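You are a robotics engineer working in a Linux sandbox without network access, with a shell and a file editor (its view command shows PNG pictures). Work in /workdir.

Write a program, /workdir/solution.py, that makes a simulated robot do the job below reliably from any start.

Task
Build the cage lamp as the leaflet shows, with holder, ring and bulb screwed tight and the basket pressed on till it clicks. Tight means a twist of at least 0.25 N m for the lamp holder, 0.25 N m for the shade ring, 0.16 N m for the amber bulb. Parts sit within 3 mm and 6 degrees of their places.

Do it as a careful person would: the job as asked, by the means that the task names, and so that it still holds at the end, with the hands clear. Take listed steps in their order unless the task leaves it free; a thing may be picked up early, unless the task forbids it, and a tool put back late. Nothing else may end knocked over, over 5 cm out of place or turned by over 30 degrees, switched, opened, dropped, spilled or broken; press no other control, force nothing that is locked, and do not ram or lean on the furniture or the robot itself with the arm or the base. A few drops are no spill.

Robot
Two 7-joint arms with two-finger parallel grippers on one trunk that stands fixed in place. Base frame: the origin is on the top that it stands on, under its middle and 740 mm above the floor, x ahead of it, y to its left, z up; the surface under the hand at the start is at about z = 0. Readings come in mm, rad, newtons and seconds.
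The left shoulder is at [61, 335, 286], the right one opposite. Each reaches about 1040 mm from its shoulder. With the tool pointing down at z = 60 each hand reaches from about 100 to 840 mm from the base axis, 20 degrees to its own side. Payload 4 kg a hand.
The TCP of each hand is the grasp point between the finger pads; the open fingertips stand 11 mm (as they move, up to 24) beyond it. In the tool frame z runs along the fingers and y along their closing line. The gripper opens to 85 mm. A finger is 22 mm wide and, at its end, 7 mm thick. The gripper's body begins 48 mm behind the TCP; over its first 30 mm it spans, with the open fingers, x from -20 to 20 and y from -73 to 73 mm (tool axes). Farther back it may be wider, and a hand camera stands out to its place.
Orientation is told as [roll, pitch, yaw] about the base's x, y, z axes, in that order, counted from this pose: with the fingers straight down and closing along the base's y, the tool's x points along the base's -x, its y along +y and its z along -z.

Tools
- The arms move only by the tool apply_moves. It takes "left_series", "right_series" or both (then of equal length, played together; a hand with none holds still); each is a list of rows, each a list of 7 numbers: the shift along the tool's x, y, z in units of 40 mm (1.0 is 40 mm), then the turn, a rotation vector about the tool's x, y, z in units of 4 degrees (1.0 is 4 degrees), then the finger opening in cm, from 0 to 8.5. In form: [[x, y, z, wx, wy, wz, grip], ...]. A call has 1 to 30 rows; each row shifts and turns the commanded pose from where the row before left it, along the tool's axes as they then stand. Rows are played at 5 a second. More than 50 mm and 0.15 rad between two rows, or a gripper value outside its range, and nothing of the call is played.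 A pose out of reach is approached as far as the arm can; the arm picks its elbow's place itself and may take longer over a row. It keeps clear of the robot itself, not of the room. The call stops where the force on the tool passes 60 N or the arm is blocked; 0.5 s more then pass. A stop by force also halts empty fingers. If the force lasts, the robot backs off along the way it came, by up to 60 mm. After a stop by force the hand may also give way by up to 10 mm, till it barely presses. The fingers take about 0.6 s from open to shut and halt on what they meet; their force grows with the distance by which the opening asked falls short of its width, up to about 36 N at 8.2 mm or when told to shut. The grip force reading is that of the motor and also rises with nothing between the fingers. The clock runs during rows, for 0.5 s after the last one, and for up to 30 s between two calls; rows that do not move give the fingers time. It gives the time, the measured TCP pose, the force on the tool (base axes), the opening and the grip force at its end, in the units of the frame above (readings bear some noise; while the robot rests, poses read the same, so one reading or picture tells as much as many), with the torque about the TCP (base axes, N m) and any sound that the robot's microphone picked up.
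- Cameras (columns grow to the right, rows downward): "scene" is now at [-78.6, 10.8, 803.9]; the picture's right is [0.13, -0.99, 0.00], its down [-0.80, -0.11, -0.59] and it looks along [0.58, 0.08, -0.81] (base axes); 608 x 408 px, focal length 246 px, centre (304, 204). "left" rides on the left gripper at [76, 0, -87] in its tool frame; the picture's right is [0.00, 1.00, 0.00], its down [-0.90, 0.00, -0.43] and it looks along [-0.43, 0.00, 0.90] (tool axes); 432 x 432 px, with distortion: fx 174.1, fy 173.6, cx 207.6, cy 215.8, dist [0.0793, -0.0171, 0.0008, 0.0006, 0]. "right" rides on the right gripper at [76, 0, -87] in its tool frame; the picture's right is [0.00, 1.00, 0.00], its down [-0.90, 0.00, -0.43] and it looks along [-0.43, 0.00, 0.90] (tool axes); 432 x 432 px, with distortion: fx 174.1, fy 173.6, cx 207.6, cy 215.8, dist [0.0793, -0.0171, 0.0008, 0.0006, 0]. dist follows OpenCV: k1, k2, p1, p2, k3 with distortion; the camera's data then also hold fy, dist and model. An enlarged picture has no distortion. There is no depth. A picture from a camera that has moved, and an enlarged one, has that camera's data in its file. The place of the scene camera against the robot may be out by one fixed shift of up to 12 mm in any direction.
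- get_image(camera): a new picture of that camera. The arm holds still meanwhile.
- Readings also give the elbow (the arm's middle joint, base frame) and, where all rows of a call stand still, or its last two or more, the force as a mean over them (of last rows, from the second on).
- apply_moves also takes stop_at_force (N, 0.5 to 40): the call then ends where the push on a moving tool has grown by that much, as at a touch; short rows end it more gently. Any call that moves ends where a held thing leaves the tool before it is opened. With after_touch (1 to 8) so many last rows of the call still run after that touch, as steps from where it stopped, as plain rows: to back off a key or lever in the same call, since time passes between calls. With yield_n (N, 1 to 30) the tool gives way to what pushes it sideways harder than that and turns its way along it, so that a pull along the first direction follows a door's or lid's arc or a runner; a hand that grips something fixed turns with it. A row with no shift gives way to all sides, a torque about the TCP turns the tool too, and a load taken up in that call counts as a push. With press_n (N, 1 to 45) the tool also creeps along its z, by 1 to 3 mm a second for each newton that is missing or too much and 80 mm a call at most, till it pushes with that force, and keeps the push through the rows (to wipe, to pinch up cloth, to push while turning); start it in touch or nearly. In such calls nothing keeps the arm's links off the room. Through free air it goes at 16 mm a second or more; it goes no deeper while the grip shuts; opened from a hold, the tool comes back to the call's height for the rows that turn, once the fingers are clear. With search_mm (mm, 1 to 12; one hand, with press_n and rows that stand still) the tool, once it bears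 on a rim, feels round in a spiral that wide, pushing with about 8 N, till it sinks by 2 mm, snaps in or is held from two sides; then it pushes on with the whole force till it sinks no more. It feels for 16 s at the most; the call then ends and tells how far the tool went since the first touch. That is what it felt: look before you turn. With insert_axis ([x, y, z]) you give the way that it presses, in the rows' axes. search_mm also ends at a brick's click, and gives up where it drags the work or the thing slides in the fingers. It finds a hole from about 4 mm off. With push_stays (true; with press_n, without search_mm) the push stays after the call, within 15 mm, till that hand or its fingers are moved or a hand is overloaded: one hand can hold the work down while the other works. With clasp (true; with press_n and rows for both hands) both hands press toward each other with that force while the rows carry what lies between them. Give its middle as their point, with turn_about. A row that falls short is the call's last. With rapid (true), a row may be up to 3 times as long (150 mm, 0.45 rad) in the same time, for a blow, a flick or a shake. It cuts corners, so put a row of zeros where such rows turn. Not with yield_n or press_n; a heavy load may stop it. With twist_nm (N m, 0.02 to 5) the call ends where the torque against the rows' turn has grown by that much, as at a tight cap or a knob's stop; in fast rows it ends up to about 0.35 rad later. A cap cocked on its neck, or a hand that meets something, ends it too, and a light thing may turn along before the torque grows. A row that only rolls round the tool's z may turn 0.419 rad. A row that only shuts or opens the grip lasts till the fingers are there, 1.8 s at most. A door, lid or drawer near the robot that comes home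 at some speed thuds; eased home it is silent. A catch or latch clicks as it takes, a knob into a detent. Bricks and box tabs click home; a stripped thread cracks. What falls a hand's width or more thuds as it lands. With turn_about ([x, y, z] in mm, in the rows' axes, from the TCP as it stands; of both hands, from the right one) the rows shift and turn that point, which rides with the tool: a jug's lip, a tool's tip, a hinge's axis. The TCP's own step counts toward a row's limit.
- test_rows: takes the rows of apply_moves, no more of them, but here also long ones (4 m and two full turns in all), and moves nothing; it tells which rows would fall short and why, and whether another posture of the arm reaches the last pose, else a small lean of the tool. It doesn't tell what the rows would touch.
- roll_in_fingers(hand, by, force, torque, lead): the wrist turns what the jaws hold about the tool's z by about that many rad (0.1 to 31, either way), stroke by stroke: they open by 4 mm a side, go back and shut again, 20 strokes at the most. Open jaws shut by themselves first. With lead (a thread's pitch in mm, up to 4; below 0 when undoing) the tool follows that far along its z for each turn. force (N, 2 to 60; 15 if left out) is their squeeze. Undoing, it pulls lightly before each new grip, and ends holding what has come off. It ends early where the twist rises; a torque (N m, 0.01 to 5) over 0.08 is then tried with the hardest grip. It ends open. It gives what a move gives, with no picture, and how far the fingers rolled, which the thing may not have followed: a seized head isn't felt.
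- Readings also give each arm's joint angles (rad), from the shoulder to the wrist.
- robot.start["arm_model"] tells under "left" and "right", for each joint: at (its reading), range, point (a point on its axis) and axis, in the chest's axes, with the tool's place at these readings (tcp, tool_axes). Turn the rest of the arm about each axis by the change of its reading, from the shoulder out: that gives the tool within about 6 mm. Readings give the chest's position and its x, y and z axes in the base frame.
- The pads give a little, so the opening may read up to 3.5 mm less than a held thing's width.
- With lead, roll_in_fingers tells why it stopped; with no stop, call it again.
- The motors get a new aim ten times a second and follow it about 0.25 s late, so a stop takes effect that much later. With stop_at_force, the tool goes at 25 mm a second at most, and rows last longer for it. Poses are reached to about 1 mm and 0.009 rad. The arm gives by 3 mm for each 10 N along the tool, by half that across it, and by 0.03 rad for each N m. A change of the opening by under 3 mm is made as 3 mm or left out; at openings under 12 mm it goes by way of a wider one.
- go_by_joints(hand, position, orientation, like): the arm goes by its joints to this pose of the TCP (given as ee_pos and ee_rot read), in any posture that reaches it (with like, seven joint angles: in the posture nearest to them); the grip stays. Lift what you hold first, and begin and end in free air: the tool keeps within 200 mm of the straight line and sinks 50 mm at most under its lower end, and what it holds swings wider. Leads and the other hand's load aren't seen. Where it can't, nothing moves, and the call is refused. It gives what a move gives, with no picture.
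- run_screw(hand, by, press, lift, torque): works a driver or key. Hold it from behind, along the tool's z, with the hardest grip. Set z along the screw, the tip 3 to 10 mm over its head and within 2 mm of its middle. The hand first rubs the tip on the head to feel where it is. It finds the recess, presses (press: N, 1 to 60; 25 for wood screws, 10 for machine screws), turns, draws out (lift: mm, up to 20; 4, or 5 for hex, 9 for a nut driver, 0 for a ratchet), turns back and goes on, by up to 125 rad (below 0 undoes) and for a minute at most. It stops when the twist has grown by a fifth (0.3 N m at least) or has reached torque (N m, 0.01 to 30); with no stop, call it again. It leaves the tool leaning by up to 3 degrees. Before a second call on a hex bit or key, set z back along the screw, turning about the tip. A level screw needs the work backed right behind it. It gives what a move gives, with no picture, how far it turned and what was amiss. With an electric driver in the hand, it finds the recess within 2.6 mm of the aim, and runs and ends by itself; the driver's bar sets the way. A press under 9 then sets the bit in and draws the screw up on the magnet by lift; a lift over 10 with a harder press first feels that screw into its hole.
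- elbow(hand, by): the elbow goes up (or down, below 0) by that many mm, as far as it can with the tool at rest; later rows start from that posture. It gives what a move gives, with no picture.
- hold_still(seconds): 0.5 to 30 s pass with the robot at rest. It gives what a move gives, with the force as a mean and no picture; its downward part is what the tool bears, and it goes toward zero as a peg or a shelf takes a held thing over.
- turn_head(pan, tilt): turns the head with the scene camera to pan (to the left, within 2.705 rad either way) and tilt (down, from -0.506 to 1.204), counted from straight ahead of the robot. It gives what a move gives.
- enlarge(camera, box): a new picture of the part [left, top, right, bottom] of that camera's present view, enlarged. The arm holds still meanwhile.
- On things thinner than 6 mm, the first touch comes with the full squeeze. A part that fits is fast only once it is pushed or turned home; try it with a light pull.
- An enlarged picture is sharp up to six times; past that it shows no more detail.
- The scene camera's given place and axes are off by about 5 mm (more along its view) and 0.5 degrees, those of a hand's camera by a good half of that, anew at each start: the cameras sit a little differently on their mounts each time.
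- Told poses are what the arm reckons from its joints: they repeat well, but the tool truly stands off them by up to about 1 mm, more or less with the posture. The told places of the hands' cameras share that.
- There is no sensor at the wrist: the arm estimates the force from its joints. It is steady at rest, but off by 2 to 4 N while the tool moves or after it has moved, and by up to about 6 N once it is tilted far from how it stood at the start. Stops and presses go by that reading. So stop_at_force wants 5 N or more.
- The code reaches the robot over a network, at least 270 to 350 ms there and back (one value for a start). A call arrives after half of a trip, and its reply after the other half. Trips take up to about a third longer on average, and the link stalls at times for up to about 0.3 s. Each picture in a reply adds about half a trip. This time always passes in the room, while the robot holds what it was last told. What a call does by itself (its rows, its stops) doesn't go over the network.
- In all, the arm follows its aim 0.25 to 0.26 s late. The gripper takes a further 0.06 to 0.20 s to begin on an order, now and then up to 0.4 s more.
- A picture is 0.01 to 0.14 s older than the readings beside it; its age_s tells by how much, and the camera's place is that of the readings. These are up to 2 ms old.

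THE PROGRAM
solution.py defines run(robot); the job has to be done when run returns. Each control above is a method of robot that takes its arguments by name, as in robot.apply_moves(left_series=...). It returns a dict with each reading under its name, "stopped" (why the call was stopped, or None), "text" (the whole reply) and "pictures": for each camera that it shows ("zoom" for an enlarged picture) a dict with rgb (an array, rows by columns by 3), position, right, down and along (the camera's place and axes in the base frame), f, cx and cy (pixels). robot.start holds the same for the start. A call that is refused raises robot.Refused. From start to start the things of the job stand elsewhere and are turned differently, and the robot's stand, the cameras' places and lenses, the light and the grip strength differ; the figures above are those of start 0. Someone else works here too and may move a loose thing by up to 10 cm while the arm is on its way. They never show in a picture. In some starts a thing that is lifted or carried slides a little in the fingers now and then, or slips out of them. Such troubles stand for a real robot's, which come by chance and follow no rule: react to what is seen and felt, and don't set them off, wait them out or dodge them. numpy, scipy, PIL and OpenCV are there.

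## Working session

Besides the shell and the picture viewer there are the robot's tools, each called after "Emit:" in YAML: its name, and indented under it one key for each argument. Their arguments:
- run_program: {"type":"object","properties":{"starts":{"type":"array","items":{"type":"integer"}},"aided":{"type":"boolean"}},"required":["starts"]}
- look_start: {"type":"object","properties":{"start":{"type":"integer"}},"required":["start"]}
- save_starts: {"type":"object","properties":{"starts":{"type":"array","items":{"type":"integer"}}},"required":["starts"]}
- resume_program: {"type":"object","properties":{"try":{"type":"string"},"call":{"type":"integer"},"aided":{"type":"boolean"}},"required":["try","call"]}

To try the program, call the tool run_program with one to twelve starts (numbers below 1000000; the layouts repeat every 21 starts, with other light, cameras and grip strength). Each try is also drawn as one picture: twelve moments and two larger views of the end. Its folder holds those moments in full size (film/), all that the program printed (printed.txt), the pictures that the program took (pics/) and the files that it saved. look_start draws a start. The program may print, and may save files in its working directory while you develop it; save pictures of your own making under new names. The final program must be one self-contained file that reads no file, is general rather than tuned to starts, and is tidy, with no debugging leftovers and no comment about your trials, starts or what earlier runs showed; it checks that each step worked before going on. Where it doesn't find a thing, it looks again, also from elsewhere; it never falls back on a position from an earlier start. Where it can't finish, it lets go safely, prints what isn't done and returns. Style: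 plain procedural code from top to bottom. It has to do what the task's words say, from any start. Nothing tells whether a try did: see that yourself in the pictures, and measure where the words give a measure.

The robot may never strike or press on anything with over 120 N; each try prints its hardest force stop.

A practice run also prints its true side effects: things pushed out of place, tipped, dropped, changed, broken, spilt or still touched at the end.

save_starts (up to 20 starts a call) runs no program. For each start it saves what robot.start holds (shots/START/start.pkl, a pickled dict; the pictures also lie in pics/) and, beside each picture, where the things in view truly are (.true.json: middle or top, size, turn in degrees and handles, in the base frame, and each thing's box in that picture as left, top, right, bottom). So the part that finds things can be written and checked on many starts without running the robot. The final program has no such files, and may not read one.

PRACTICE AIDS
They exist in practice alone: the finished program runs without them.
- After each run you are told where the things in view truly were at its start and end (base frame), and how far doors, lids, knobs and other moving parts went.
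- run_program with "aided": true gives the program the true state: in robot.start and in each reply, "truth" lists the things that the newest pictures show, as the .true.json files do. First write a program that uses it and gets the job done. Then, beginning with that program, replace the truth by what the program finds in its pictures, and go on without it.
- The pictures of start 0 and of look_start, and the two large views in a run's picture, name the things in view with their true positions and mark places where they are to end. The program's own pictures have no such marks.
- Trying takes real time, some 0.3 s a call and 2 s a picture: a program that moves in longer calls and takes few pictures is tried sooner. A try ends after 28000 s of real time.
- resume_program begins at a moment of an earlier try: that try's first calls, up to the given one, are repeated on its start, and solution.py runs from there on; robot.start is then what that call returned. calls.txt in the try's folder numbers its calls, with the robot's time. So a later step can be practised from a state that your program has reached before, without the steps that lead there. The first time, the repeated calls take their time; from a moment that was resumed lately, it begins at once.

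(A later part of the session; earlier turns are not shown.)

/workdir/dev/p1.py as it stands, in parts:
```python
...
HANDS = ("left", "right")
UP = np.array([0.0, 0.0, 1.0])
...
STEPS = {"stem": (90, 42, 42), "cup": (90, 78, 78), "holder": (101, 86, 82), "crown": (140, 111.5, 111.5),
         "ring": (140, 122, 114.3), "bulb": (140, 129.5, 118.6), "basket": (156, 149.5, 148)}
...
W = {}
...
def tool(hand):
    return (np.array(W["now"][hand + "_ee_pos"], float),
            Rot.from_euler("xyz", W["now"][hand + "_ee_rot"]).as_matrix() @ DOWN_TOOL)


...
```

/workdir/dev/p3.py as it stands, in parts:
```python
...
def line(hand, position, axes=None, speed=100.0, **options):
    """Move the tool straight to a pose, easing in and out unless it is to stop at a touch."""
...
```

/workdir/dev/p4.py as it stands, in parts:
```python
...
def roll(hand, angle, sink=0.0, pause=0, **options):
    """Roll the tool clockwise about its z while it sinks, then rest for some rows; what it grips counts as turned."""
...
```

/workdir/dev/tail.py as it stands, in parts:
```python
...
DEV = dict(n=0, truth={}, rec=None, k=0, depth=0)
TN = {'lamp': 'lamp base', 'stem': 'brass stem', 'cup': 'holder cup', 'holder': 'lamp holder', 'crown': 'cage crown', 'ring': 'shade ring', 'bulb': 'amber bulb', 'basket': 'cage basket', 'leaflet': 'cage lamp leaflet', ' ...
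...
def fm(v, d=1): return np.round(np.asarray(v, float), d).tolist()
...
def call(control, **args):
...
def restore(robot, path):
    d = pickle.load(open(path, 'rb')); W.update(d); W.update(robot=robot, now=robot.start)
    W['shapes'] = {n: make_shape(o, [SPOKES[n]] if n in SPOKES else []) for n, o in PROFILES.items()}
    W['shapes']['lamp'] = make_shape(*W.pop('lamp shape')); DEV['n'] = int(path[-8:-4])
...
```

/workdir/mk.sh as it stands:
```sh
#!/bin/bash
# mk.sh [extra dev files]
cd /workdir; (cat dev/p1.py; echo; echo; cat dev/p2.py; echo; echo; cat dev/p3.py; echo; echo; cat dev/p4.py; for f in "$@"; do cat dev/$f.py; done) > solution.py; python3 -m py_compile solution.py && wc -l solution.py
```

View /tmp/m.png

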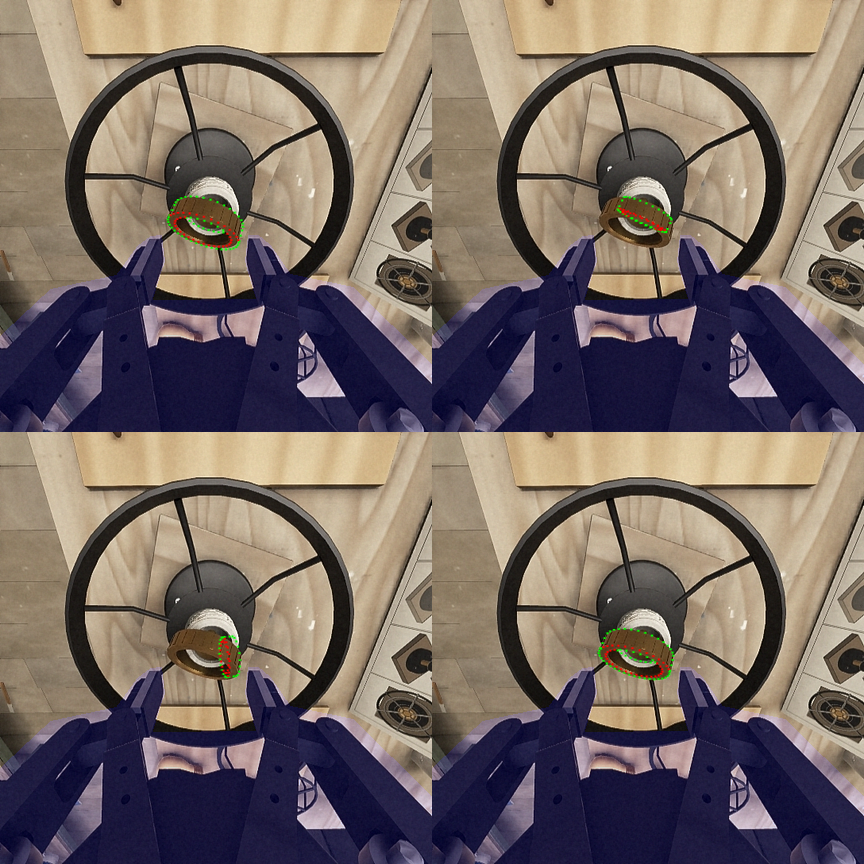

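```bash
cd /workdir && ls runs/022_start1/W* | tr '\n' ' ' && cat > mkrs.sh <<'E'
#!/bin/bash
# mkrs.sh run_folder call part [python after restore]
cd /workdir; cat > dev/rs.py <<EOF


def begin(robot):
    restore(robot, '/workdir/runs/$1/W%04d.pkl' % $2)
    $4
def clear_view(): pass
def survey_table(): pass
def calibrate(hand): pass
_mount2 = mount
def mount(name):
    if list(STEPS).index(name) >= list(STEPS).index('$3'): _mount2(name)
EOF
./mk.sh tail rs
E
chmod +x mkrs.sh; ./mkrs.sh 022_start1 222 ring "W['poses']['ring'][0][2] = lamp_top()"
```

```text
runs/022_start1/W0042.pkl runs/022_start1/W0054.pkl runs/022_start1/W0064.pkl runs/022_start1/W0080.pkl runs/022_start1/W0091.pkl runs/022_start1/W0104.pkl runs/022_start1/W0116.pkl runs/022_start1/W0184.pkl runs/022_start1/W0196.pkl runs/022_start1/W0207.pkl runs/022_start1/W0220.pkl runs/022_start1/W0222.pkl runs/022_start1/W0257.pkl runs/022_start1/W0286.pkl runs/022_start1/W0315.pkl 1682 solution.py
```

Emit:
resume_program:
  try: "022_start1"
  call: 222
  aided: true

```text
start 1: the program ran to its end; ended at 861 s after 224 calls; force stops 0; side effects: none; picture: runs/023_start1/film.png
truly, at the start (base frame, mm): lamp base middle [538.0, 14.0, 45.0], turned -20.0 degrees; brass stem middle [515.0, -123.0, 27.0], turned -49.0 degrees; holder cup middle [601.0, -215.0, 21.0], turned 105.0 degrees; cage crown middle [440.0, -265.0, 30.0], turned -163.0 degrees; lamp holder middle [575.0, -391.0, 27.0], turned 159.0 degrees; shade ring middle [569.0, 209.0, 16.0], turned -103.0 degrees; amber bulb middle [596.0, 344.0, 29.0], turned -165.0 degrees; cage basket middle [431.0, 319.0, 61.0], turned 89.0 degrees; lamp stem board middle [510.0, -230.0, 11.0], turned 90.0 degrees;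 cage lamp leaflet middle [190.0, 3.0, 133.0], turned 91.0 degrees; lamp bulb board middle [486.0, 318.0, 14.0], turned 89.0 degrees
truly, at the end (base frame, mm): lamp base middle [537.0, 15.0, 45.0], turned -17.0 degrees; brass stem middle [538.0, 16.0, 60.0], turned -56.0 degrees; holder cup middle [538.0, 16.0, 89.0], turned 147.0 degrees; cage crown middle [538.0, 15.0, 133.0], turned -141.0 degrees; lamp holder middle [537.0, 15.0, 111.0], turned 133.0 degrees; shade ring middle [537.0, 15.0, 121.0], turned -148.0 degrees; amber bulb middle [537.0, 15.0, 168.0], turned 56.0 degrees; cage basket middle [538.0, 15.0, 200.0], turned 99.0 degrees
The lamp is built.
```

```bash
cd /workdir && grep -vE "^  [0-9]" runs/023_start1/log.txt | grep -vE "^> (plan_take|measure)|locate_lamp" | cut -c1-260; awk '/^  [0-9]/ && ($1>=270 && $1<=312)' runs/023_start1/log.txt | cut -c1-190 | sed 's/apply//'
```

```text
> mount ring call 222
> take ring call 222
= plan_take ring  left [542.0, 24.2, 176.9] z[0.0, 0.0, -1.0] w74 lean0
= measure ring True  1.26 o[541.0, 23.1, 133.0] m[542.8, 26.8, 138.0] t39.3 h63
= locate left ring R001_locate True o[541.0, 23.1, 133.0] m[542.8, 26.8, 138.0] t39.3 h63 TRUE ring [543.0, 27.0, 137.0] y-128.0 t39
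= plan_take ring  left [547.3, 35.8, 150.4] z[-0.28, -0.57, -0.77] w74 lean0
= measure ring True  1.27 o[541.3, 23.3, 133.7] m[543.2, 27.0, 138.7] t40.2 h63
= locate left ring R002_locate True o[541.3, 23.3, 133.7] m[543.2, 27.0, 138.7] t40.2 h63 TRUE ring [543.0, 27.0, 137.0] y-128.0 t39
= plan_take ring  left [547.8, 36.2, 150.9] z[-0.29, -0.58, -0.76] w74 lean0
= see_in_hand left ring R003_see_in_hand was [0.5, -0.2, 21.9] now [0.3, -0.3, 22.1] d0.9 world o[541.4, 23.3, 133.4] m[543.3, 27.0, 138.4] t39.3 h-117 TRUE ring [543.0, 27.0, 137.0] y-128.0 t39
= see_in_hand left ring R004_see_in_hand was [0.3, -0.3, 22.1] now [0.6, -0.1, 23.2] d0.3 world o[541.0, 22.7, 193.8] m[542.8, 26.4, 198.8] t39.5 h-117 TRUE ring [543.0, 26.0, 197.0] y-128.0 t40
> put_on left call 237
= see_in_hand left ring R005_see_in_hand was [0.6, -0.1, 23.2] now [-0.3, 0.1, 23.2] d0.2 world o[540.0, 15.8, 179.4] m[540.0, 15.8, 185.9] t0.1 h-126 TRUE ring [540.0, 16.0, 185.0] y-135.0 t0
= put_on 74.0 underside 123.1
= see_on_lamp left ring 122.0 R007_see_on_lamp True 0.73 o[536.9, 15.1, 124.3] m[536.9, 15.3, 130.8] t1.8 h-16 TRUE ring [537.0, 16.0, 129.0] y-136.0 t0 TRUE lamp [537.0, 16.0, 45.0] y-17.0 t0
> screw ring call 247
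> tighten ring turned 1046 call 286
= tighten True turned 1093 call 315 Fz 11.0 12 22 12 4 5 11 5 8 10 12 9 9 6 6 -10 -10 -5 -8 -2 7 10 1 12 20 29 43 54 64
= see_on_lamp left ring 114.3 R009_see_on_lamp True 0.60 o[537.9, 15.3, 116.4] m[537.8, 15.4, 122.9] t0.6 h-15 TRUE ring [537.0, 15.0, 121.0] y-148.0 t0 TRUE lamp [537.0, 15.0, 45.0] y-17.0 t0
> mount bulb call 320
> take bulb call 320
= plan_take bulb  left [612.6, 337.0, 43.0] z[-0.12, 0.33, -0.94] w65 lean60
= measure bulb False  1.15 o[554.6, 369.3, 21.2] m[596.3, 344.2, 30.2] t79.5 h-31
= locate left bulb R010_locate True o[554.6, 369.3, 21.2] m[596.3, 344.2, 30.2] t79.5 h-31 TRUE bulb [596.0, 344.0, 29.0] y-165.0 t79
= plan_take bulb  left [614.6, 330.2, 43.9] z[-0.17, 0.37, -0.91] w65 lean60
= see_in_hand left bulb R011_see_in_hand was [-59.3, -0.2, 45.0] now [-59.4, -0.0, 44.8] d0.1 world o[554.4, 369.2, 21.4] m[596.1, 344.1, 30.4] t79.6 h25 TRUE bulb [596.0, 344.0, 29.0] y-165.0 t79
= see_in_hand left bulb R012_see_in_hand was [-59.4, -0.0, 44.8] now [-59.8, 0.1, 46.0] d0.0 world o[554.8, 369.1, 80.8] m[596.5, 344.0, 90.0] t79.3 h24 TRUE bulb [596.0, 344.0, 89.0] y-164.0 t79
> put_on left call 333
= see_in_hand left bulb R013_see_in_hand was [-59.8, 0.1, 46.0] now [-59.6, 0.3, 46.1] d0.1 world o[538.1, 15.9, 179.4] m[538.0, 15.8, 228.9] t0.1 h-120 TRUE bulb [538.0, 16.0, 228.0] y57.0 t1
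= put_on 65.0 underside 129.8
= see_on_lamp left bulb 129.5 R015_see_on_lamp True 0.80 o[536.0, 14.6, 128.8] m[537.1, 15.2, 178.3] t1.4 h-16 TRUE bulb [537.0, 15.0, 179.0] y57.0 t0 TRUE lamp [537.0, 15.0, 45.0] y-17.0 t0
> screw bulb call 347
> tighten bulb turned 1046 call 386
= tighten True turned 1081 call 408 Fz 13.5 1 17 13 10 17 21 14 15 19 24 14 16 15 23 38 39 24 24 29 34 74
= see_on_lamp left bulb 118.6 R017_see_on_lamp True 0.65 o[538.2, 15.3, 118.0] m[537.3, 15.1, 167.4] t1.1 h-18 TRUE bulb [537.0, 15.0, 168.0] y56.0 t0 TRUE lamp [537.0, 15.0, 45.0] y-17.0 t0
> mount basket call 413
> take basket call 413
= plan_take basket  left [431.7, 328.3, 119.8] z[0.0, 0.0, -1.0] w44 lean0
= measure basket False  1.14 o[431.2, 319.0, 11.0] m[430.9, 318.9, 63.0] t0.4 h-151
= locate left basket R018_locate True o[431.2, 319.0, 11.0] m[430.9, 318.9, 63.0] t0.4 h-151 TRUE basket [431.0, 319.0, 61.0] y89.0 t0
= plan_take basket  left [430.4, 318.9, 126.3] z[0.01, 0.0, -1.0] w44 lean0
= measure basket False  1.21 o[431.0, 319.0, 10.7] m[430.7, 319.1, 62.7] t0.4 h-152
= locate left basket R019_locate True o[431.0, 319.0, 10.7] m[430.7, 319.1, 62.7] t0.4 h-152 TRUE basket [431.0, 319.0, 61.0] y89.0 t0
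= plan_take basket  left [430.2, 319.3, 126.1] z[0.01, -0.0, -1.0] w44 lean0
= see_in_hand left basket R020_see_in_hand was [0.1, 0.0, 115.3] now [0.2, 0.4, 115.5] d0.0 world o[430.9, 318.6, 10.5] m[430.6, 318.8, 62.5] t0.4 h-32 TRUE basket [431.0, 319.0, 61.0] y89.0 t0
= see_in_hand left basket R021_see_in_hand was [0.2, 0.4, 115.5] now [-0.2, -0.7, 115.1] d0.1 world o[431.2, 319.5, 70.8] m[430.9, 319.7, 122.8] t0.3 h-32 TRUE basket [431.0, 320.0, 121.0] y89.0 t0
> put_on left call 428
= see_in_hand left basket R022_see_in_hand was [-0.2, -0.7, 115.1] now [-0.0, -0.5, 115.2] d0.1 world o[537.2, 15.1, 242.3] m[537.4, 15.0, 294.3] t0.2 h-16 TRUE basket [537.0, 15.0, 293.0] y104.0 t0
= put_on 44.0 underside 150.5
> press_home left call 435
~ heard snap
= see_on_lamp left basket 148 R024_see_on_lamp True 0.73 o[538.5, 14.9, 149.4] m[538.3, 15.0, 201.4] t0.3 h-18 TRUE basket [538.0, 15.0, 200.0] y99.0 t0 TRUE lamp [537.0, 15.0, 45.0] y-17.0 t0
> get_clear call 445
  270 t549  l 1 [537.2, 15.1, 142.8] [-0.4, 0.2, -83.9] F [-1.5, -0.7, 2.8] Mz 0.09 w 51.9 29.3  E [233.0, 25.0, 519.0]  
  271 t550  l 1 [537.2, 15.2, 142.7] [-0.4, 0.1, -83.9] F [-3.4, 0.0, 9.5] Mz 0.11 w 51.9 28.7  E [233.0, 25.0, 519.0]  
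  272 t554  l 14 [537.4, 15.3, 141.0] [0.0, 0.1, 35.7] F [-5.3, 2.3, 7.6] Mz 0.08 w 51.9 29.4 [0.13, 1.0, -1.03, 1.25, 0.83, 1.33, 1.4] E [408.0, 294.0, 520.0]  
  273 t556  l 1 [537.4, 15.4, 141.0] [-0.1, 0.1, 35.7] F [-1.0, 0.3, 0.8] Mz 0.12 w 64.5 0.0  E [408.0, 294.0, 520.0]  
  274 t557  l 1 [539.2, 15.4, 142.7] [-0.1, 0.1, 35.7] F [-0.9, -0.2, 0.3] Mz 0.1 w 64.5 0.1  E [408.0, 294.0, 520.0]  
  275 t558  l 1 [537.1, 16.7, 142.0] [0.0, 0.1, 35.7] F [1.4, -1.2, 0.3] Mz -0.03 w 64.5 0.1  E [407.0, 295.0, 521.0]  
  276 t562  l 11 [537.1, 15.7, 142.5] [-0.2, 0.1, -84.3] F [-0.2, -2.8, 1.6] Mz -0.07 w 64.5 0.0 [1.1, 0.99, 1.16, 1.29, -0.89, 1.4, -1.66] E [229.0, 17.0, 511.0]  
  277 t564  l 1 [537.1, 16.0, 142.6] [-0.3, 0.0, -84.4] F [-1.5, -2.8, 2.2] Mz -0.12 w 51.9 28.1  E [230.0, 18.0, 511.0]  
  278 t566  l 1 [537.1, 16.0, 142.5] [-0.3, 0.0, -84.4] F [-2.6, -1.8, 7.9] Mz -0.11 w 51.9 29.0  E [230.0, 18.0, 511.0]  
  279 t571  l 14 [536.6, 14.9, 141.0] [-0.1, 0.0, 37.5] F [-0.3, -0.3, 9.1] Mz 0.09 w 51.9 28.4 [0.12, 1.0, -1.06, 1.25, 0.86, 1.34, 1.35] E [411.0, 296.0, 516.0]  
  280 t572  l 1 [536.5, 15.0, 140.9] [-0.1, 0.1, 37.3] F [2.2, -1.6, 2.5] Mz 0.04 w 64.5 0.1  E [411.0, 296.0, 516.0]  
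  281 t573  l 1 [537.7, 15.9, 142.9] [-0.1, 0.1, 37.4] F [2.1, -1.9, 0.4] Mz -0.06 w 64.5 0.0  E [410.0, 297.0, 517.0]  
  282 t574  l 1 [537.7, 15.7, 142.6] [0.6, 0.2, 37.4] F [1.0, -0.2, 0.7] Mz -0.01 w 64.5 0.1  E [411.0, 294.0, 515.0]  
  283 t579  l 11 [537.7, 14.9, 142.7] [-0.1, 0.2, -82.5] F [1.0, -0.2, 1.0] Mz -0.01 w 64.5 0.1 [1.08, 0.96, 1.07, 1.29, -0.82, 1.36, -1.74] E [232.0, 29.0, 524.0]  
  284 t580  l 1 [536.9, 16.1, 142.5] [-0.3, 0.2, -82.8] F [-1.6, 0.2, 1.2] Mz 0.1 w 51.9 28.3  E [233.0, 30.0, 525.0]  
  285 t582  l 1 [536.9, 16.1, 142.5] [-0.3, 0.2, -82.8] F [-3.4, 1.0, 8.0] Mz 0.1 w 51.9 28.9  E [233.0, 30.0, 525.0]  
  286 t583  l 4 [537.7, 15.4, 142.1] [-0.4, 0.2, -146.4] F [-1.6, -0.5, 9.3] Mz 0.07 w 51.9 28.8  E [284.0, 140.0, 587.0]  
  287 t584  l 2 [537.7, 15.4, 142.1] [-0.4, 0.2, -146.4] F [-2.9, -0.7, 15.3] Mz 0.02 w 51.9 28.5  E [284.0, 140.0, 587.0]  
  288 t586  l 3 [537.8, 15.4, 142.0] [-0.4, -0.1, -148.1] F [-2.5, 0.1, 15.4] Mz 0.12 w 51.9 28.8  E [286.0, 141.0, 587.0]  
  289 t587  l 3 [537.8, 15.4, 142.0] [-0.4, -0.1, -149.7] F [-1.4, -0.7, 14.9] Mz 0.22 w 51.9 28.5  E [286.0, 142.0, 587.0]  
  290 t589  l 3 [537.8, 15.4, 142.0] [-0.4, 0.0, -151.3] F [-0.9, -0.1, 14.6] Mz 0.12 w 51.9 28.8  E [287.0, 143.0, 587.0]  
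  291 t590  l 3 [537.8, 15.3, 142.0] [-0.3, 0.0, -153.1] F [-1.8, 0.6, 13.5] Mz 0.04 w 51.9 28.3  E [287.0, 144.0, 587.0]  
  292 t592  l 3 [537.8, 15.3, 142.0] [-0.3, 0.0, -155.0] F [-3.0, 0.9, 13.4] Mz 0.05 w 51.9 28.9  E [288.0, 145.0, 588.0]  
  293 t593  l 3 [537.8, 15.3, 141.9] [-0.3, 0.0, -156.9] F [-2.7, 0.8, 13.8] Mz 0.11 w 51.9 29.1  E [288.0, 146.0, 588.0]  
  294 t595  l 3 [537.8, 15.2, 141.9] [-0.3, 0.0, -158.4] F [-2.8, 0.7, 13.8] Mz 0.05 w 51.9 29.2  E [289.0, 147.0, 588.0]  
  295 t596  l 3 [537.8, 15.2, 141.9] [-0.3, 0.1, -159.9] F [-3.0, 0.4, 13.9] Mz 0.08 w 51.9 29.0  E [289.0, 148.0, 588.0]  
  296 t598  l 3 [537.9, 15.2, 141.8] [-0.2, -0.2, -161.7] F [-2.9, 0.8, 12.2] Mz 0.1 w 51.9 28.6  E [291.0, 150.0, 588.0]  
  297 t599  l 3 [537.9, 15.2, 141.8] [-0.2, -0.1, -163.5] F [-2.6, 1.0, 13.1] Mz 0.12 w 51.9 28.4  E [291.0, 151.0, 588.0]  
  298 t600  l 3 [537.9, 15.2, 141.8] [-0.2, -0.1, -165.4] F [-2.7, 1.1, 13.3] Mz 0.09 w 51.9 28.6  E [292.0, 152.0, 589.0]  
  299 t602  l 3 [537.9, 15.2, 141.8] [-0.2, -0.1, -166.9] F [-1.5, 0.7, 14.0] Mz 0.09 w 51.9 29.0  E [292.0, 153.0, 589.0]  
  300 t603  l 3 [537.9, 15.1, 141.8] [-0.1, -0.1, -168.8] F [-1.1, 0.9, 13.9] Mz 0.06 w 51.9 29.0  E [293.0, 154.0, 589.0]  
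  301 t605  l 3 [537.9, 15.1, 141.7] [-0.1, 0.0, -170.3] F [-1.7, 0.6, 14.0] Mz 0.06 w 51.9 28.7  E [293.0, 155.0, 589.0]  
  302 t606  l 3 [538.0, 15.1, 141.7] [-0.1, -0.2, -172.0] F [-1.8, 0.3, 13.3] Mz -0.1 w 51.9 29.0  E [294.0, 156.0, 589.0]  
  303 t608  l 3 [538.0, 15.1, 141.6] [-0.1, -0.1, -173.9] F [-1.9, 0.2, 12.6] Mz -0.1 w 51.9 28.9  E [295.0, 157.0, 589.0]  
  304 t609  l 3 [538.0, 15.0, 141.6] [-0.1, -0.1, -175.4] F [-2.6, 1.1, 12.5] Mz -0.05 w 51.9 29.2  E [295.0, 158.0, 589.0]  
  305 t610  l 3 [538.0, 15.0, 141.6] [-0.1, -0.1, -177.3] F [-2.8, 1.4, 12.8] Mz -0.08 w 51.9 28.8  E [296.0, 159.0, 589.0]  
  306 t612  l 3 [538.0, 15.0, 141.6] [-0.1, -0.1, -178.7] F [-3.4, 1.5, 12.2] Mz -0.02 w 51.9 28.8  E [296.0, 160.0, 590.0]  
  307 t613  l 3 [538.0, 15.0, 141.6] [-0.1, 0.0, 179.5] F [-2.7, 2.7, 11.8] Mz 0.07 w 51.9 28.3  E [297.0, 161.0, 590.0]  
  308 t615  l 3 [538.0, 15.2, 141.2] [0.0, -0.1, 177.8] F [-3.3, 1.4, 11.7] Mz 0.1 w 51.9 28.9  E [298.0, 162.0, 590.0]  
  309 t616  l 3 [538.0, 15.2, 141.2] [0.0, -0.1, 175.8] F [-3.9, 0.8, 11.5] Mz 0.01 w 51.9 28.1  E [298.0, 163.0, 590.0]  
  310 t618  l 3 [538.0, 15.2, 141.2] [0.0, 0.0, 174.6] F [-4.3, 0.2, 11.6] Mz 0.12 w 51.9 29.0  E [299.0, 164.0, 590.0]  
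  311 t619  l 3 [538.1, 15.2, 141.1] [0.0, -0.2, 172.9] F [-3.3, 1.1, 11.1] Mz 0.2 w 51.9 29.5  E [300.0, 165.0, 589.0]  
  312 t621  l 3 [538.1, 15.2, 141.0] [0.2, -0.1, 171.1] F [-2.9, 0.8, 11.2] Mz 0.29 w 51.9 29.3  E [300.0, 166.0, 590.0]  
```

```bash
cd /workdir && tail -3 runs/023_start1/calls.txt; grep -E "^  (38[0-9]|39[0-9]|40[0-9]) " runs/023_start1/log.txt | cut -c1-150 | sed -n '5,40p'; cat > dev/x2.py <<'E'


def run(robot):
    restore(robot, '/workdir/runs/023_start1/W0347.pkl'); W['held'] = None; W['aim'] = {h: tool(h) for h in HANDS}
    h = 'left'; W['busy'] = h; W['grip'][h] = 0
    for extra in (3, 6):
        line(h, W['aim'][h][0] - extra * UP, speed=15)
        for k in range(10):
            r = roll(h, 0.03, pause=2)
            print(extra, r[h + '_ee_pos'][2], fm(np.degrees(r[h + '_ee_rot'][2])), 'Fz', r[h + '_wrist_force'][2], 'Mz', r[h + '_moment'][2], 'w', r[h + '_gripper_width'], r.get('heard'), r['stopped'], end='')
            call('get_image', camera=h); print('  ', [DEV['truth'][TN[n]]['yaw'] for n in ('lamp', 'holder', 'bulb')])
E
./mk.sh tail x2
```

```text
444 855.9 s enlarge
445 856.8 s enlarge
446 860.8 s go_by_joints
  384 t764 apply l 1 [537.0, 15.6, 200.5] [-0.5, 0.0, -85.8] F [-2.8, 1.5, 2.2] Mz 0.04 w 44.4 28.3  E [228.0, 45.0, 546.0]  
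  385 t765 apply l 1 [536.9, 15.7, 200.5] [-0.4, 0.0, -85.8] F [-2.2, 1.3, 8.2] Mz 0.03 w 44.4 28.4  E [228.0, 45.0, 546.0]  
  386 t767 apply l 4 [537.4, 15.4, 199.8] [-0.3, 0.3, -146.3] F [-2.0, -0.5, 8.5] Mz -0.05 w 44.1 28.9  E [269.0, 147.0, 602.0]  
  387 t768 apply l 2 [537.4, 15.4, 199.8] [-0.3, 0.2, -146.3] F [-3.7, 0.4, 14.7] Mz -0.05 w 44.4 28.4  E [269.0, 148.0, 602.0]  
  388 t770 apply l 3 [537.5, 15.4, 199.8] [-0.3, 0.2, -147.8] F [-2.9, -0.4, 14.8] Mz 0.01 w 44.4 29.0  E [270.0, 149.0, 602.0]  
  389 t771 apply l 3 [537.5, 15.4, 199.8] [-0.3, 0.1, -149.6] F [-3.5, -0.9, 14.0] Mz 0.17 w 44.4 28.5  E [270.0, 150.0, 603.0]  
  390 t772 apply l 3 [537.6, 15.4, 199.7] [-0.3, 0.0, -151.3] F [-4.4, -0.6, 14.5] Mz 0.13 w 44.4 28.7  E [271.0, 151.0, 603.0]  
  391 t774 apply l 3 [537.6, 15.3, 199.7] [-0.3, 0.0, -152.8] F [-4.2, -0.3, 14.0] Mz 0.1 w 44.1 28.8  E [271.0, 151.0, 603.0]  
  392 t775 apply l 3 [537.6, 15.3, 199.7] [-0.3, 0.0, -154.7] F [-4.3, -0.3, 13.6] Mz 0.17 w 44.1 29.3  E [272.0, 152.0, 603.0]  
  393 t777 apply l 3 [537.6, 15.3, 199.7] [-0.2, 0.0, -156.3] F [-4.0, -1.2, 13.5] Mz 0.21 w 44.1 29.3  E [273.0, 153.0, 603.0]  
  394 t778 apply l 3 [537.7, 15.2, 199.6] [-0.3, 0.0, -157.9] F [-4.6, -0.4, 12.8] Mz 0.14 w 44.4 28.9  E [273.0, 154.0, 603.0]  
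  395 t780 apply l 3 [537.7, 15.2, 199.6] [-0.3, 0.0, -159.7] F [-5.6, -0.2, 12.9] Mz 0.15 w 44.4 28.6  E [274.0, 155.0, 603.0]  
  396 t781 apply l 3 [537.7, 15.2, 199.6] [-0.3, 0.0, -161.4] F [-3.5, 1.3, 12.4] Mz 0.19 w 44.4 28.7  E [274.0, 156.0, 603.0]  
  397 t782 apply l 3 [537.7, 15.1, 199.6] [-0.3, 0.0, -163.1] F [-3.5, 0.8, 13.3] Mz 0.24 w 44.4 28.6  E [275.0, 157.0, 603.0]  
  398 t784 apply l 3 [537.7, 15.2, 199.6] [-0.2, 0.0, -164.8] F [-1.8, -0.9, 14.1] Mz 0.14 w 44.1 28.7  E [275.0, 158.0, 604.0]  
  399 t785 apply l 3 [537.8, 15.1, 199.5] [-0.2, 0.0, -166.6] F [-2.8, 0.4, 12.8] Mz 0.16 w 44.1 28.8  E [276.0, 159.0, 604.0]  
  400 t787 apply l 3 [537.8, 15.1, 199.5] [-0.1, 0.0, -168.0] F [-3.1, 0.2, 13.0] Mz 0.15 w 44.1 28.5  E [276.0, 160.0, 604.0]  
  401 t788 apply l 3 [537.7, 15.1, 199.5] [-0.1, 0.0, -169.9] F [-2.9, -1.7, 13.0] Mz 0.23 w 44.1 28.9  E [276.0, 161.0, 605.0]  
  402 t790 apply l 3 [537.7, 15.1, 199.4] [-0.1, 0.0, -171.5] F [-3.2, -1.8, 13.1] Mz 0.38 w 44.1 28.9  E [277.0, 162.0, 605.0]  
  403 t791 apply l 3 [537.7, 15.1, 199.4] [0.0, 0.1, -173.0] F [-0.9, -0.6, 12.2] Mz 0.39 w 44.1 28.9  E [277.0, 163.0, 605.0]  
  404 t793 apply l 3 [537.7, 15.1, 199.4] [0.0, 0.1, -174.9] F [-3.5, -0.3, 12.9] Mz 0.24 w 44.1 28.2  E [278.0, 164.0, 605.0]  
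  405 t794 apply l 3 [537.7, 15.1, 199.4] [0.0, 0.2, -176.5] F [-1.6, -0.5, 12.7] Mz 0.24 w 44.1 28.7  E [278.0, 165.0, 606.0]  
  406 t796 apply l 3 [537.7, 15.0, 199.4] [0.0, 0.1, -178.4] F [-2.5, 0.1, 13.4] Mz 0.29 w 44.1 29.2  E [279.0, 166.0, 606.0]  
  407 t797 apply l 3 [537.7, 15.0, 199.4] [0.1, 0.2, -179.9] F [0.1, -1.0, 13.4] Mz 0.34 w 44.1 28.6  E [279.0, 166.0, 606.0]  
  408 t798 apply l 3 [537.8, 15.1, 199.3] [0.2, 0.2, 178.9] F [-0.7, -1.3, 13.5] Mz 0.74 w 44.1 29.4  E [279.0, 168.0, 606.0]  
  409 t800 apply l 1 [537.9, 15.1, 199.0] [0.2, 0.2, 178.9] F [2.2, -1.2, 2.1] Mz 0.1 w 55.2 0.0  E [279.0, 168.0, 606.0]  
1682 solution.py
```

Emit:
resume_program:
  try: "023_start1"
  call: 406
  aided: true

```text
start 1: the program ran to its end; ended at 845 s after 42 calls; force stops 0; side effects: cl bulb is still touched; picture: runs/024_start1/film.png
truly, at the start (base frame, mm): lamp base middle [538.0, 14.0, 45.0], turned -20.0 degrees; brass stem middle [515.0, -123.0, 27.0], turned -49.0 degrees; holder cup middle [601.0, -215.0, 21.0], turned 105.0 degrees; cage crown middle [440.0, -265.0, 30.0], turned -163.0 degrees; lamp holder middle [575.0, -391.0, 27.0], turned 159.0 degrees; shade ring middle [569.0, 209.0, 16.0], turned -103.0 degrees; amber bulb middle [596.0, 344.0, 29.0], turned -165.0 degrees; cage basket middle [431.0, 319.0, 61.0], turned 89.0 degrees; lamp stem board middle [510.0, -230.0, 11.0], turned 90.0 degrees; cage lamp leaflet middle [190.0, 3.0, 133.0], turned 91.0 degrees; lamp bulb board middle [486.0, 318.0, 14.0], turned 89.0 degrees
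truly, at the end (base frame, mm): lamp base middle [538.0, 15.0, 45.0], turned -19.0 degrees; holder cup middle [538.0, 16.0, 89.0], turned 144.0 degrees; cage crown middle [539.0, 15.0, 133.0], turned -150.0 degrees; lamp holder middle [538.0, 15.0, 111.0], turned 125.0 degrees; shade ring middle [538.0, 15.0, 121.0], turned 167.0 degrees; amber bulb middle [538.0, 15.0, 168.0], turned 32.0 degrees; cage basket middle [431.0, 319.0, 61.0], turned 89.0 degrees; lamp stem board middle [510.0, -230.0, 11.0], turned 90.0 degrees; cage lamp leaflet middle [190.0, 3.0, 133.0], turned 91.0 degrees; lamp bulb board middle [486.0, 318.0, 14.0], turned 89.0 degrees
3 199.7 179.6 Fz 17.4 Mz 0.25 w 44.7 None None   [-19.0, 128.0, 49.0]
3 199.7 178.1 Fz 17.4 Mz 0.23 w 44.7 None None   [-19.0, 128.0, 47.0]
3 199.7 176.4 Fz 18.0 Mz 0.27 w 44.7 None None   [-19.0, 128.0, 46.0]
3 199.7 174.7 Fz 18.6 Mz 0.28 w 44.7 None None   [-19.0, 128.0, 44.0]
3 199.7 173.2 Fz 19.1 Mz 0.19 w 44.7 None None   [-19.0, 128.0, 43.0]
3 199.7 171.2 Fz 17.8 Mz 0.28 w 44.7 None None   [-19.0, 128.0, 41.0]
3 199.7 169.7 Fz 18.4 Mz 0.22 w 44.7 None None   [-19.0, 128.0, 39.0]
3 199.6 167.8 Fz 18.7 Mz 0.23 w 44.7 None None   [-19.0, 128.0, 38.0]
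3 199.6 166.1 Fz 19.4 Mz 0.16 w 44.7 None None   [-19.0, 127.0, 36.0]
3 199.6 164.5 Fz 19.5 Mz 0.15 w 44.7 None None   [-19.0, 127.0, 34.0]
6 199.3 162.5 Fz 27.1 Mz 0.33 w 44.7 None None   [-19.0, 127.0, 34.0]
6 198.8 160.7 Fz 25.8 Mz 0.19 w 44.4 None None   [-19.0, 127.0, 33.0]
6 198.2 159.3 Fz 23.3 Mz 0.44 w 44.4 None None   [-19.0, 127.0, 33.0]
6 197.7 157.7 Fz 22.5 Mz 0.51 w 44.1 None None   [-19.0, 127.0, 33.0]
6 197.6 156.1 Fz 22.9 Mz 0.63 w 44.1 None None   [-19.0, 127.0, 33.0]
6 197.3 154.7 Fz 22.9 Mz 0.83 w 44.4 None None   [-19.0, 127.0, 33.0]
6 196.8 153.2 Fz 20.6 Mz 0.8 w 44.4 None None   [-19.0, 126.0, 32.0]
6 196.5 151.6 Fz 21.3 Mz 0.84 w 44.7 None None   [-19.0, 126.0, 32.0]
6 196.2 149.7 Fz 20.9 Mz 0.79 w 44.7 None None   [-19.0, 126.0, 32.0]
6 195.9 147.8 Fz 19.5 Mz 0.76 w 44.7 None None   [-19.0, 125.0, 32.0]
```

```bash
cd /workdir && ls && cat mk.sh && wc -l dev/p*.py && cat dev/p1.py
```

```text
__pycache__
dev
mk.sh
mkrs.sh
pics
runs
shots
solution.py
src
start0
tab.py
#!/bin/bash
# mk.sh [extra dev files]
cd /workdir; (cat dev/p1.py; echo; echo; cat dev/p2.py; echo; echo; cat dev/p3.py; echo; echo; cat dev/p4.py; for f in "$@"; do cat dev/$f.py; done) > solution.py; python3 -m py_compile solution.py && wc -l solution.py
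  231 dev/p1.py
  433 dev/p2.py
  398 dev/p3.py
  502 dev/p4.py
 1564 total
"""Build the cage lamp: stem, cup, holder, crown, ring, bulb and basket, in that order.

Lengths are in mm and angles in rad. A pose is a pair (origin, axes) in the base frame; a part's origin is the
middle of its underside, its z is its axis and its x points along a spoke (on the lamp: toward a screw).
"""
import cv2
import numpy as np
from scipy.optimize import least_squares
from scipy.spatial.transform import Rotation as Rot

HANDS = ("left", "right")
UP = np.array([0.0, 0.0, 1.0])
DOWN_TOOL = np.diag([-1.0, 1.0, -1.0])
CAMERA_AT = np.array([76.0, 0.0, -87.0])
BOARD_TOP = 9.0
BACK = 90.0  # how far behind a grip the hand stands to look, and draws back to
CRUISE = 125.0  # the height above which longer ways pass over any loose part, wherever it may have been put
BLACK, WHITE, BRASS, AMBER, WOOD = range(5)

# The turned things, each as closed outlines of (radius, height) with their material.
PROFILES = {
    "lamp": [(BLACK, [(0, 20), (55, 20), (55, 39.5), (52.5, 42), (0, 42)]),
             (WHITE, [(0, 42), (4.9, 42), (4.9, 87), (4.1, 90), (0, 90)])],
    "stem": [(BRASS, [(6.6, 0), (10, 0), (10, 36), (6.6, 36), (5.5, 33.6), (5.5, 2.4)])],
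    "cup": [(BLACK, [(5.5, 0), (26, 0), (26, 23), (23.4, 23), (22.5, 3), (5.5, 3)])],
    "holder": [(WHITE, [(5, 0), (17.5, 0), (19.5, 2), (19.5, 27.2), (27.6, 27.2), (27.6, 29.3), (19.2, 29.3), (20.2, 32),
                        (20.2, 54.2), (18.5, 58.3), (15, 58.3), (13.8, 56), (13.8, 34.6), (0, 34.6), (0, 10), (5, 10)]),
               (BRASS, [(13.7, 37), (14.6, 37), (14.6, 55.5), (13.7, 55.5)])],
    "crown": [(BLACK, [(20.8, 0), (36.1, 0), (36.1, 2.1), (20.8, 2.1)]),
              (BLACK, [(86.3, 27.5), (88.8, 27.5), (88.8, 42.9), (86.3, 42.9)])],
    "ring": [(BRASS, [(21.7, 0), (27, 0), (27, 13), (21.7, 13), (20.4, 10.1), (20.4, 2.9)])],
    "bulb": [(BRASS, [(0, 0), (5, 0), (12.6, 7.6), (12.6, 26.6), (0, 26.6)]),
             (AMBER, [(0, 26.6), (12.6, 26.6), (14.1, 35.8), (22.6, 55.9), (22.6, 82), (19.1, 90.9), (11.2, 96.9),
                      (0, 99)])],
    "basket": [(BLACK, [(89.5, 0), (93.2, 0), (93.2, 11.8), (85, 11.8), (85, 8), (89.5, 8)]),
               (BLACK, [(68, 82), (68, 84), (67, 85), (65, 85), (64, 84), (64, 82), (65, 81), (67, 81)]),
               (BRASS, [(0, 81), (12, 81), (12, 102), (10, 104), (0, 104)])],
    "peg": [(BRASS, [(0, 0), (3.5, 0), (3.5, 12), (0, 12)])],
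    "nest": [(WOOD, [(14.5, 0), (22.5, 0), (22.5, 18), (14.5, 18)])],
}
# The path of each of the six wire spokes.
SPOKES = {"crown": [(36, 2), (62, 5), (87, 29)], "basket": [(90, 11), (95, 45), (66, 83), (12, 85)]}
# The flat-sided things, as half their width and their corners (y, z) seen from the side.
BLOCKS = {
    "lamp": (80, [(-80, 0), (80, 0), (80, 20), (-80, 20)]),
    "board": (120, [(-160, 0), (160, 0), (160, 9), (-160, 9)]),
    "leaflet": (220, [(-110, 0), (110, 0), (70, 275), (45, 275)]),
}
# The tilts in degrees at which a loose part rests on a level top, and those at which it may lean on something.
FLAT_RESTS = {"lamp": (0,), "stem": (0, 90), "cup": (0, 90, 180), "holder": (0, 71, 107, 180), "crown": (0, 180),
              "ring": (0,), "bulb": (90,), "basket": (0,)}
LEANING_RESTS = {"stem": (50,), "cup": (18,), "ring": (14,), "bulb": (75, 105, 0)}

# How a part is held: its width there, the spot (y, z) between the pads, and how far the fingertips may go past it.
GRIPS = {"stem": (20, (0, 24), (11, 6, 1)), "cup": (52, (0, 14), (11, 7, 3)), "holder": (40, (0, 47), (11, 6, 1)),
         "crown": (3, (87.5, 38), (10, 6)), "ring": (54, (0, 9), (7, 4.5, 2)), "bulb": (45, (0, 69), (11, 6, 1)),
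         "basket": (24, (0, 99), (8, 5))}
# The parts in the leaflet's order, with the height of the underside where each may first meet the lamp on its way
# down, where it comes to rest, and where it is in the end.
STEPS = {"stem": (90, 42, 42), "cup": (90, 78, 78), "holder": (101, 86, 82), "crown": (140, 111.5, 111.5),
         "ring": (140, 122, 114.3), "bulb": (140, 129.5, 118.6), "basket": (156, 149.5, 148)}
# The threads: turns to the seat, the height of the fingertips, and the mean twist (N m) over so many small steps
# at which the part is tight with some to spare.
THREADS = {"holder": (4, 122, 0.3, 15), "ring": (3, 122, 0.38, 3), "bulb": (3, 178, 0.25, 6)}

W = {}


class Trouble(Exception):
    """A step did not work."""


# ---------------------------------------------------------------- geometry

def unit(v):
    v = np.asarray(v, float)
    return v / np.maximum(np.linalg.norm(v, axis=-1, keepdims=True), 1e-9)


def turn(vector):
    return Rot.from_rotvec(vector).as_matrix()


def about_z(angle):
    return turn(UP * angle)


def angle_between(A, B):
    return Rot.from_matrix(A.T @ B).magnitude()


def compose(a, b):
    return a[0] + a[1] @ b[0], a[1] @ b[1]


def inverse(pose):
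    return -pose[0] @ pose[1], pose[1].T


def place(pose, points):
    return pose[0] + np.asarray(points, float) @ pose[1].T


def local(pose, points):
    return (points - pose[0]) @ pose[1]


def tilt(pose):
    return np.arccos(np.clip(pose[1][2, 2], -1, 1))


def heading(pose):
    return np.arctan2(pose[1][1, 0], pose[1][0, 0])


def grid(centre, reach, pitch):
    """Points of a level square grid within reach of the centre."""
    steps = np.arange(-int(reach / pitch), int(reach / pitch) + 1) * pitch
    x, y = [a.ravel() for a in np.meshgrid(steps, steps)]
    return (centre + np.c_[x, y, 0 * x])[np.hypot(x, y) <= reach + 1e-6]


def along(corners, pitch):
    """Evenly spaced points on the line through the corners."""
    corners = np.asarray(corners, float)
    return np.vstack([np.linspace(a, b, int(np.ceil(np.linalg.norm(b - a) / pitch)) + 1)
                      for a, b in zip(corners, corners[1:])])


def make_shape(outlines, wires):
    """Tables over (radius, height), in quarter mm: material, distance to the thing, and that with its spokes."""
    loops = [np.array(loop, float) for _, loop in outlines]
    corners = np.vstack(loops)
    radius, height = corners.max(0)
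    paint = np.zeros((int(height + 80) * 4, int(radius + 50) * 4), np.uint8)
    for (material, _), loop in zip(outlines, loops):
        loop = np.where(loop[:, :1] == 0, loop - [2, 0], loop)
        cv2.fillPoly(paint, [np.round((loop + [0, 40]) * 4).astype(np.int32)], material + 1)
    bulk = paint.copy()
    for wire in wires:
        cv2.polylines(bulk, [np.round((np.array(wire) + [0, 40]) * 4).astype(np.int32)], False, 1, 16)
    outside, inside, around = [cv2.distanceTransform(mask.astype(np.uint8), cv2.DIST_L2, 5) / 4
                               for mask in (paint == 0, paint > 0, bulk == 0)]
    middle = (height + corners[:, 1].min()) / 2
    return dict(outlines=outlines, wires=wires, loops=loops, corners=corners, paint=paint, middle=UP * middle,
                skin=outside - np.maximum(inside - 0.25, 0), bulk=around - inside,
                size=np.linalg.norm(corners - [0, middle], axis=1).max())


def moved(outlines, rise):
    return [(material, np.add(loop, [0, rise])) for material, loop in outlines]


def lookup(table, points):
    """A shape's table at points in the shape's frame; past the table's rim the rest of the way is added."""
    r, z = np.hypot(points[..., 0], points[..., 1]) * 4, (points[..., 2] + 40) * 4
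    col, row = np.minimum(r, table.shape[1] - 1), np.clip(z, 0, table.shape[0] - 1)
    return table[(row + 0.5).astype(int), (col + 0.5).astype(int)] + np.hypot(r - col, z - row) / 4


def kind(name):
    return name.split()[-1]


def middle(name, pose):
    return place(pose, W["shapes"][kind(name)]["middle"]) if kind(name) in W["shapes"] else pose[0]


def lowest(name, pose):
    """The height of a turned thing's lowest point."""
    corners = W["shapes"][name]["corners"]
    return pose[0][2] + (corners[:, 1] * np.cos(tilt(pose)) - corners[:, 0] * np.sin(tilt(pose))).min()


def distance(name, pose, points):
    """How far the points are from a thing."""
    inner = local(pose, points)
    far = np.full(points.shape[:-1], np.inf)
    if kind(name) in W["shapes"]:
        far = lookup(W["shapes"][kind(name)]["bulk"], inner)
    if kind(name) in BLOCKS:
        half, side = BLOCKS[kind(name)]
        normals = unit((np.roll(side, -1, 0) - side)[:, ::-1] * [1, -1])
        across = (inner[..., 1:] @ normals.T - (normals * side).sum(1)).max(-1)
        far = np.minimum(far, np.maximum(across, np.abs(inner[..., 0]) - half))
    return far


def finger_reach(width):
    """How far the fingertips stand beyond the TCP at an opening."""
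    return np.sqrt(56.7 ** 2 - (width / 2 - 5.5) ** 2) - 32


def hand_blocks(width):
    """The hand as blocks of eight corners in the tool frame: eight for the fingers, then palm, camera and wrist."""
    tip, y = finger_reach(width), width / 2
    finger = [(tip, -11, 11, y, y + 7), (tip - 12, -11, 11, y, y + 12), (tip - 38, -11, 11, y, y + 14),
              (tip - 55, -20, 20, y - 4, y + 31), (-94, -20, 20, 0, 66)]
    pairs = [(a, b, side) for side in (1, -1) for a, b in zip(finger, finger[1:])]
    for front, back, *span in ((-50, -98, -30, 30, -36, 36), (-80, -126, -52, 107, -21, 21),
                               (-126, -182, -42, 85, -45, 45), (-182, -310, -42, 42, -42, 42)):
        pairs.append(((front, *span), (back, *span), 1))
    return np.array([[(x, side * y, z) for z, x0, x1, y0, y1 in (a, b) for x in (x0, x1) for y in (y0, y1)]
                     for a, b, side in pairs])


# ---------------------------------------------------------------- readings

def call(control, **args):
    try:
        reply = getattr(W["robot"], control)(**args)
    except W["robot"].Refused as refusal:
        raise Trouble(f"the robot refused a call ({refusal})") from refusal
    if "left_ee_pos" in reply:
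        W["now"] = reply
    return reply


def tool(hand):
    return (np.array(W["now"][hand + "_ee_pos"], float),
            Rot.from_euler("xyz", W["now"][hand + "_ee_rot"]).as_matrix() @ DOWN_TOOL)


def joints(hand):
    return np.array(W["now"][hand + "_joint angles"], float)


def opening(hand):
    return W["now"][hand + "_gripper_width"]
```

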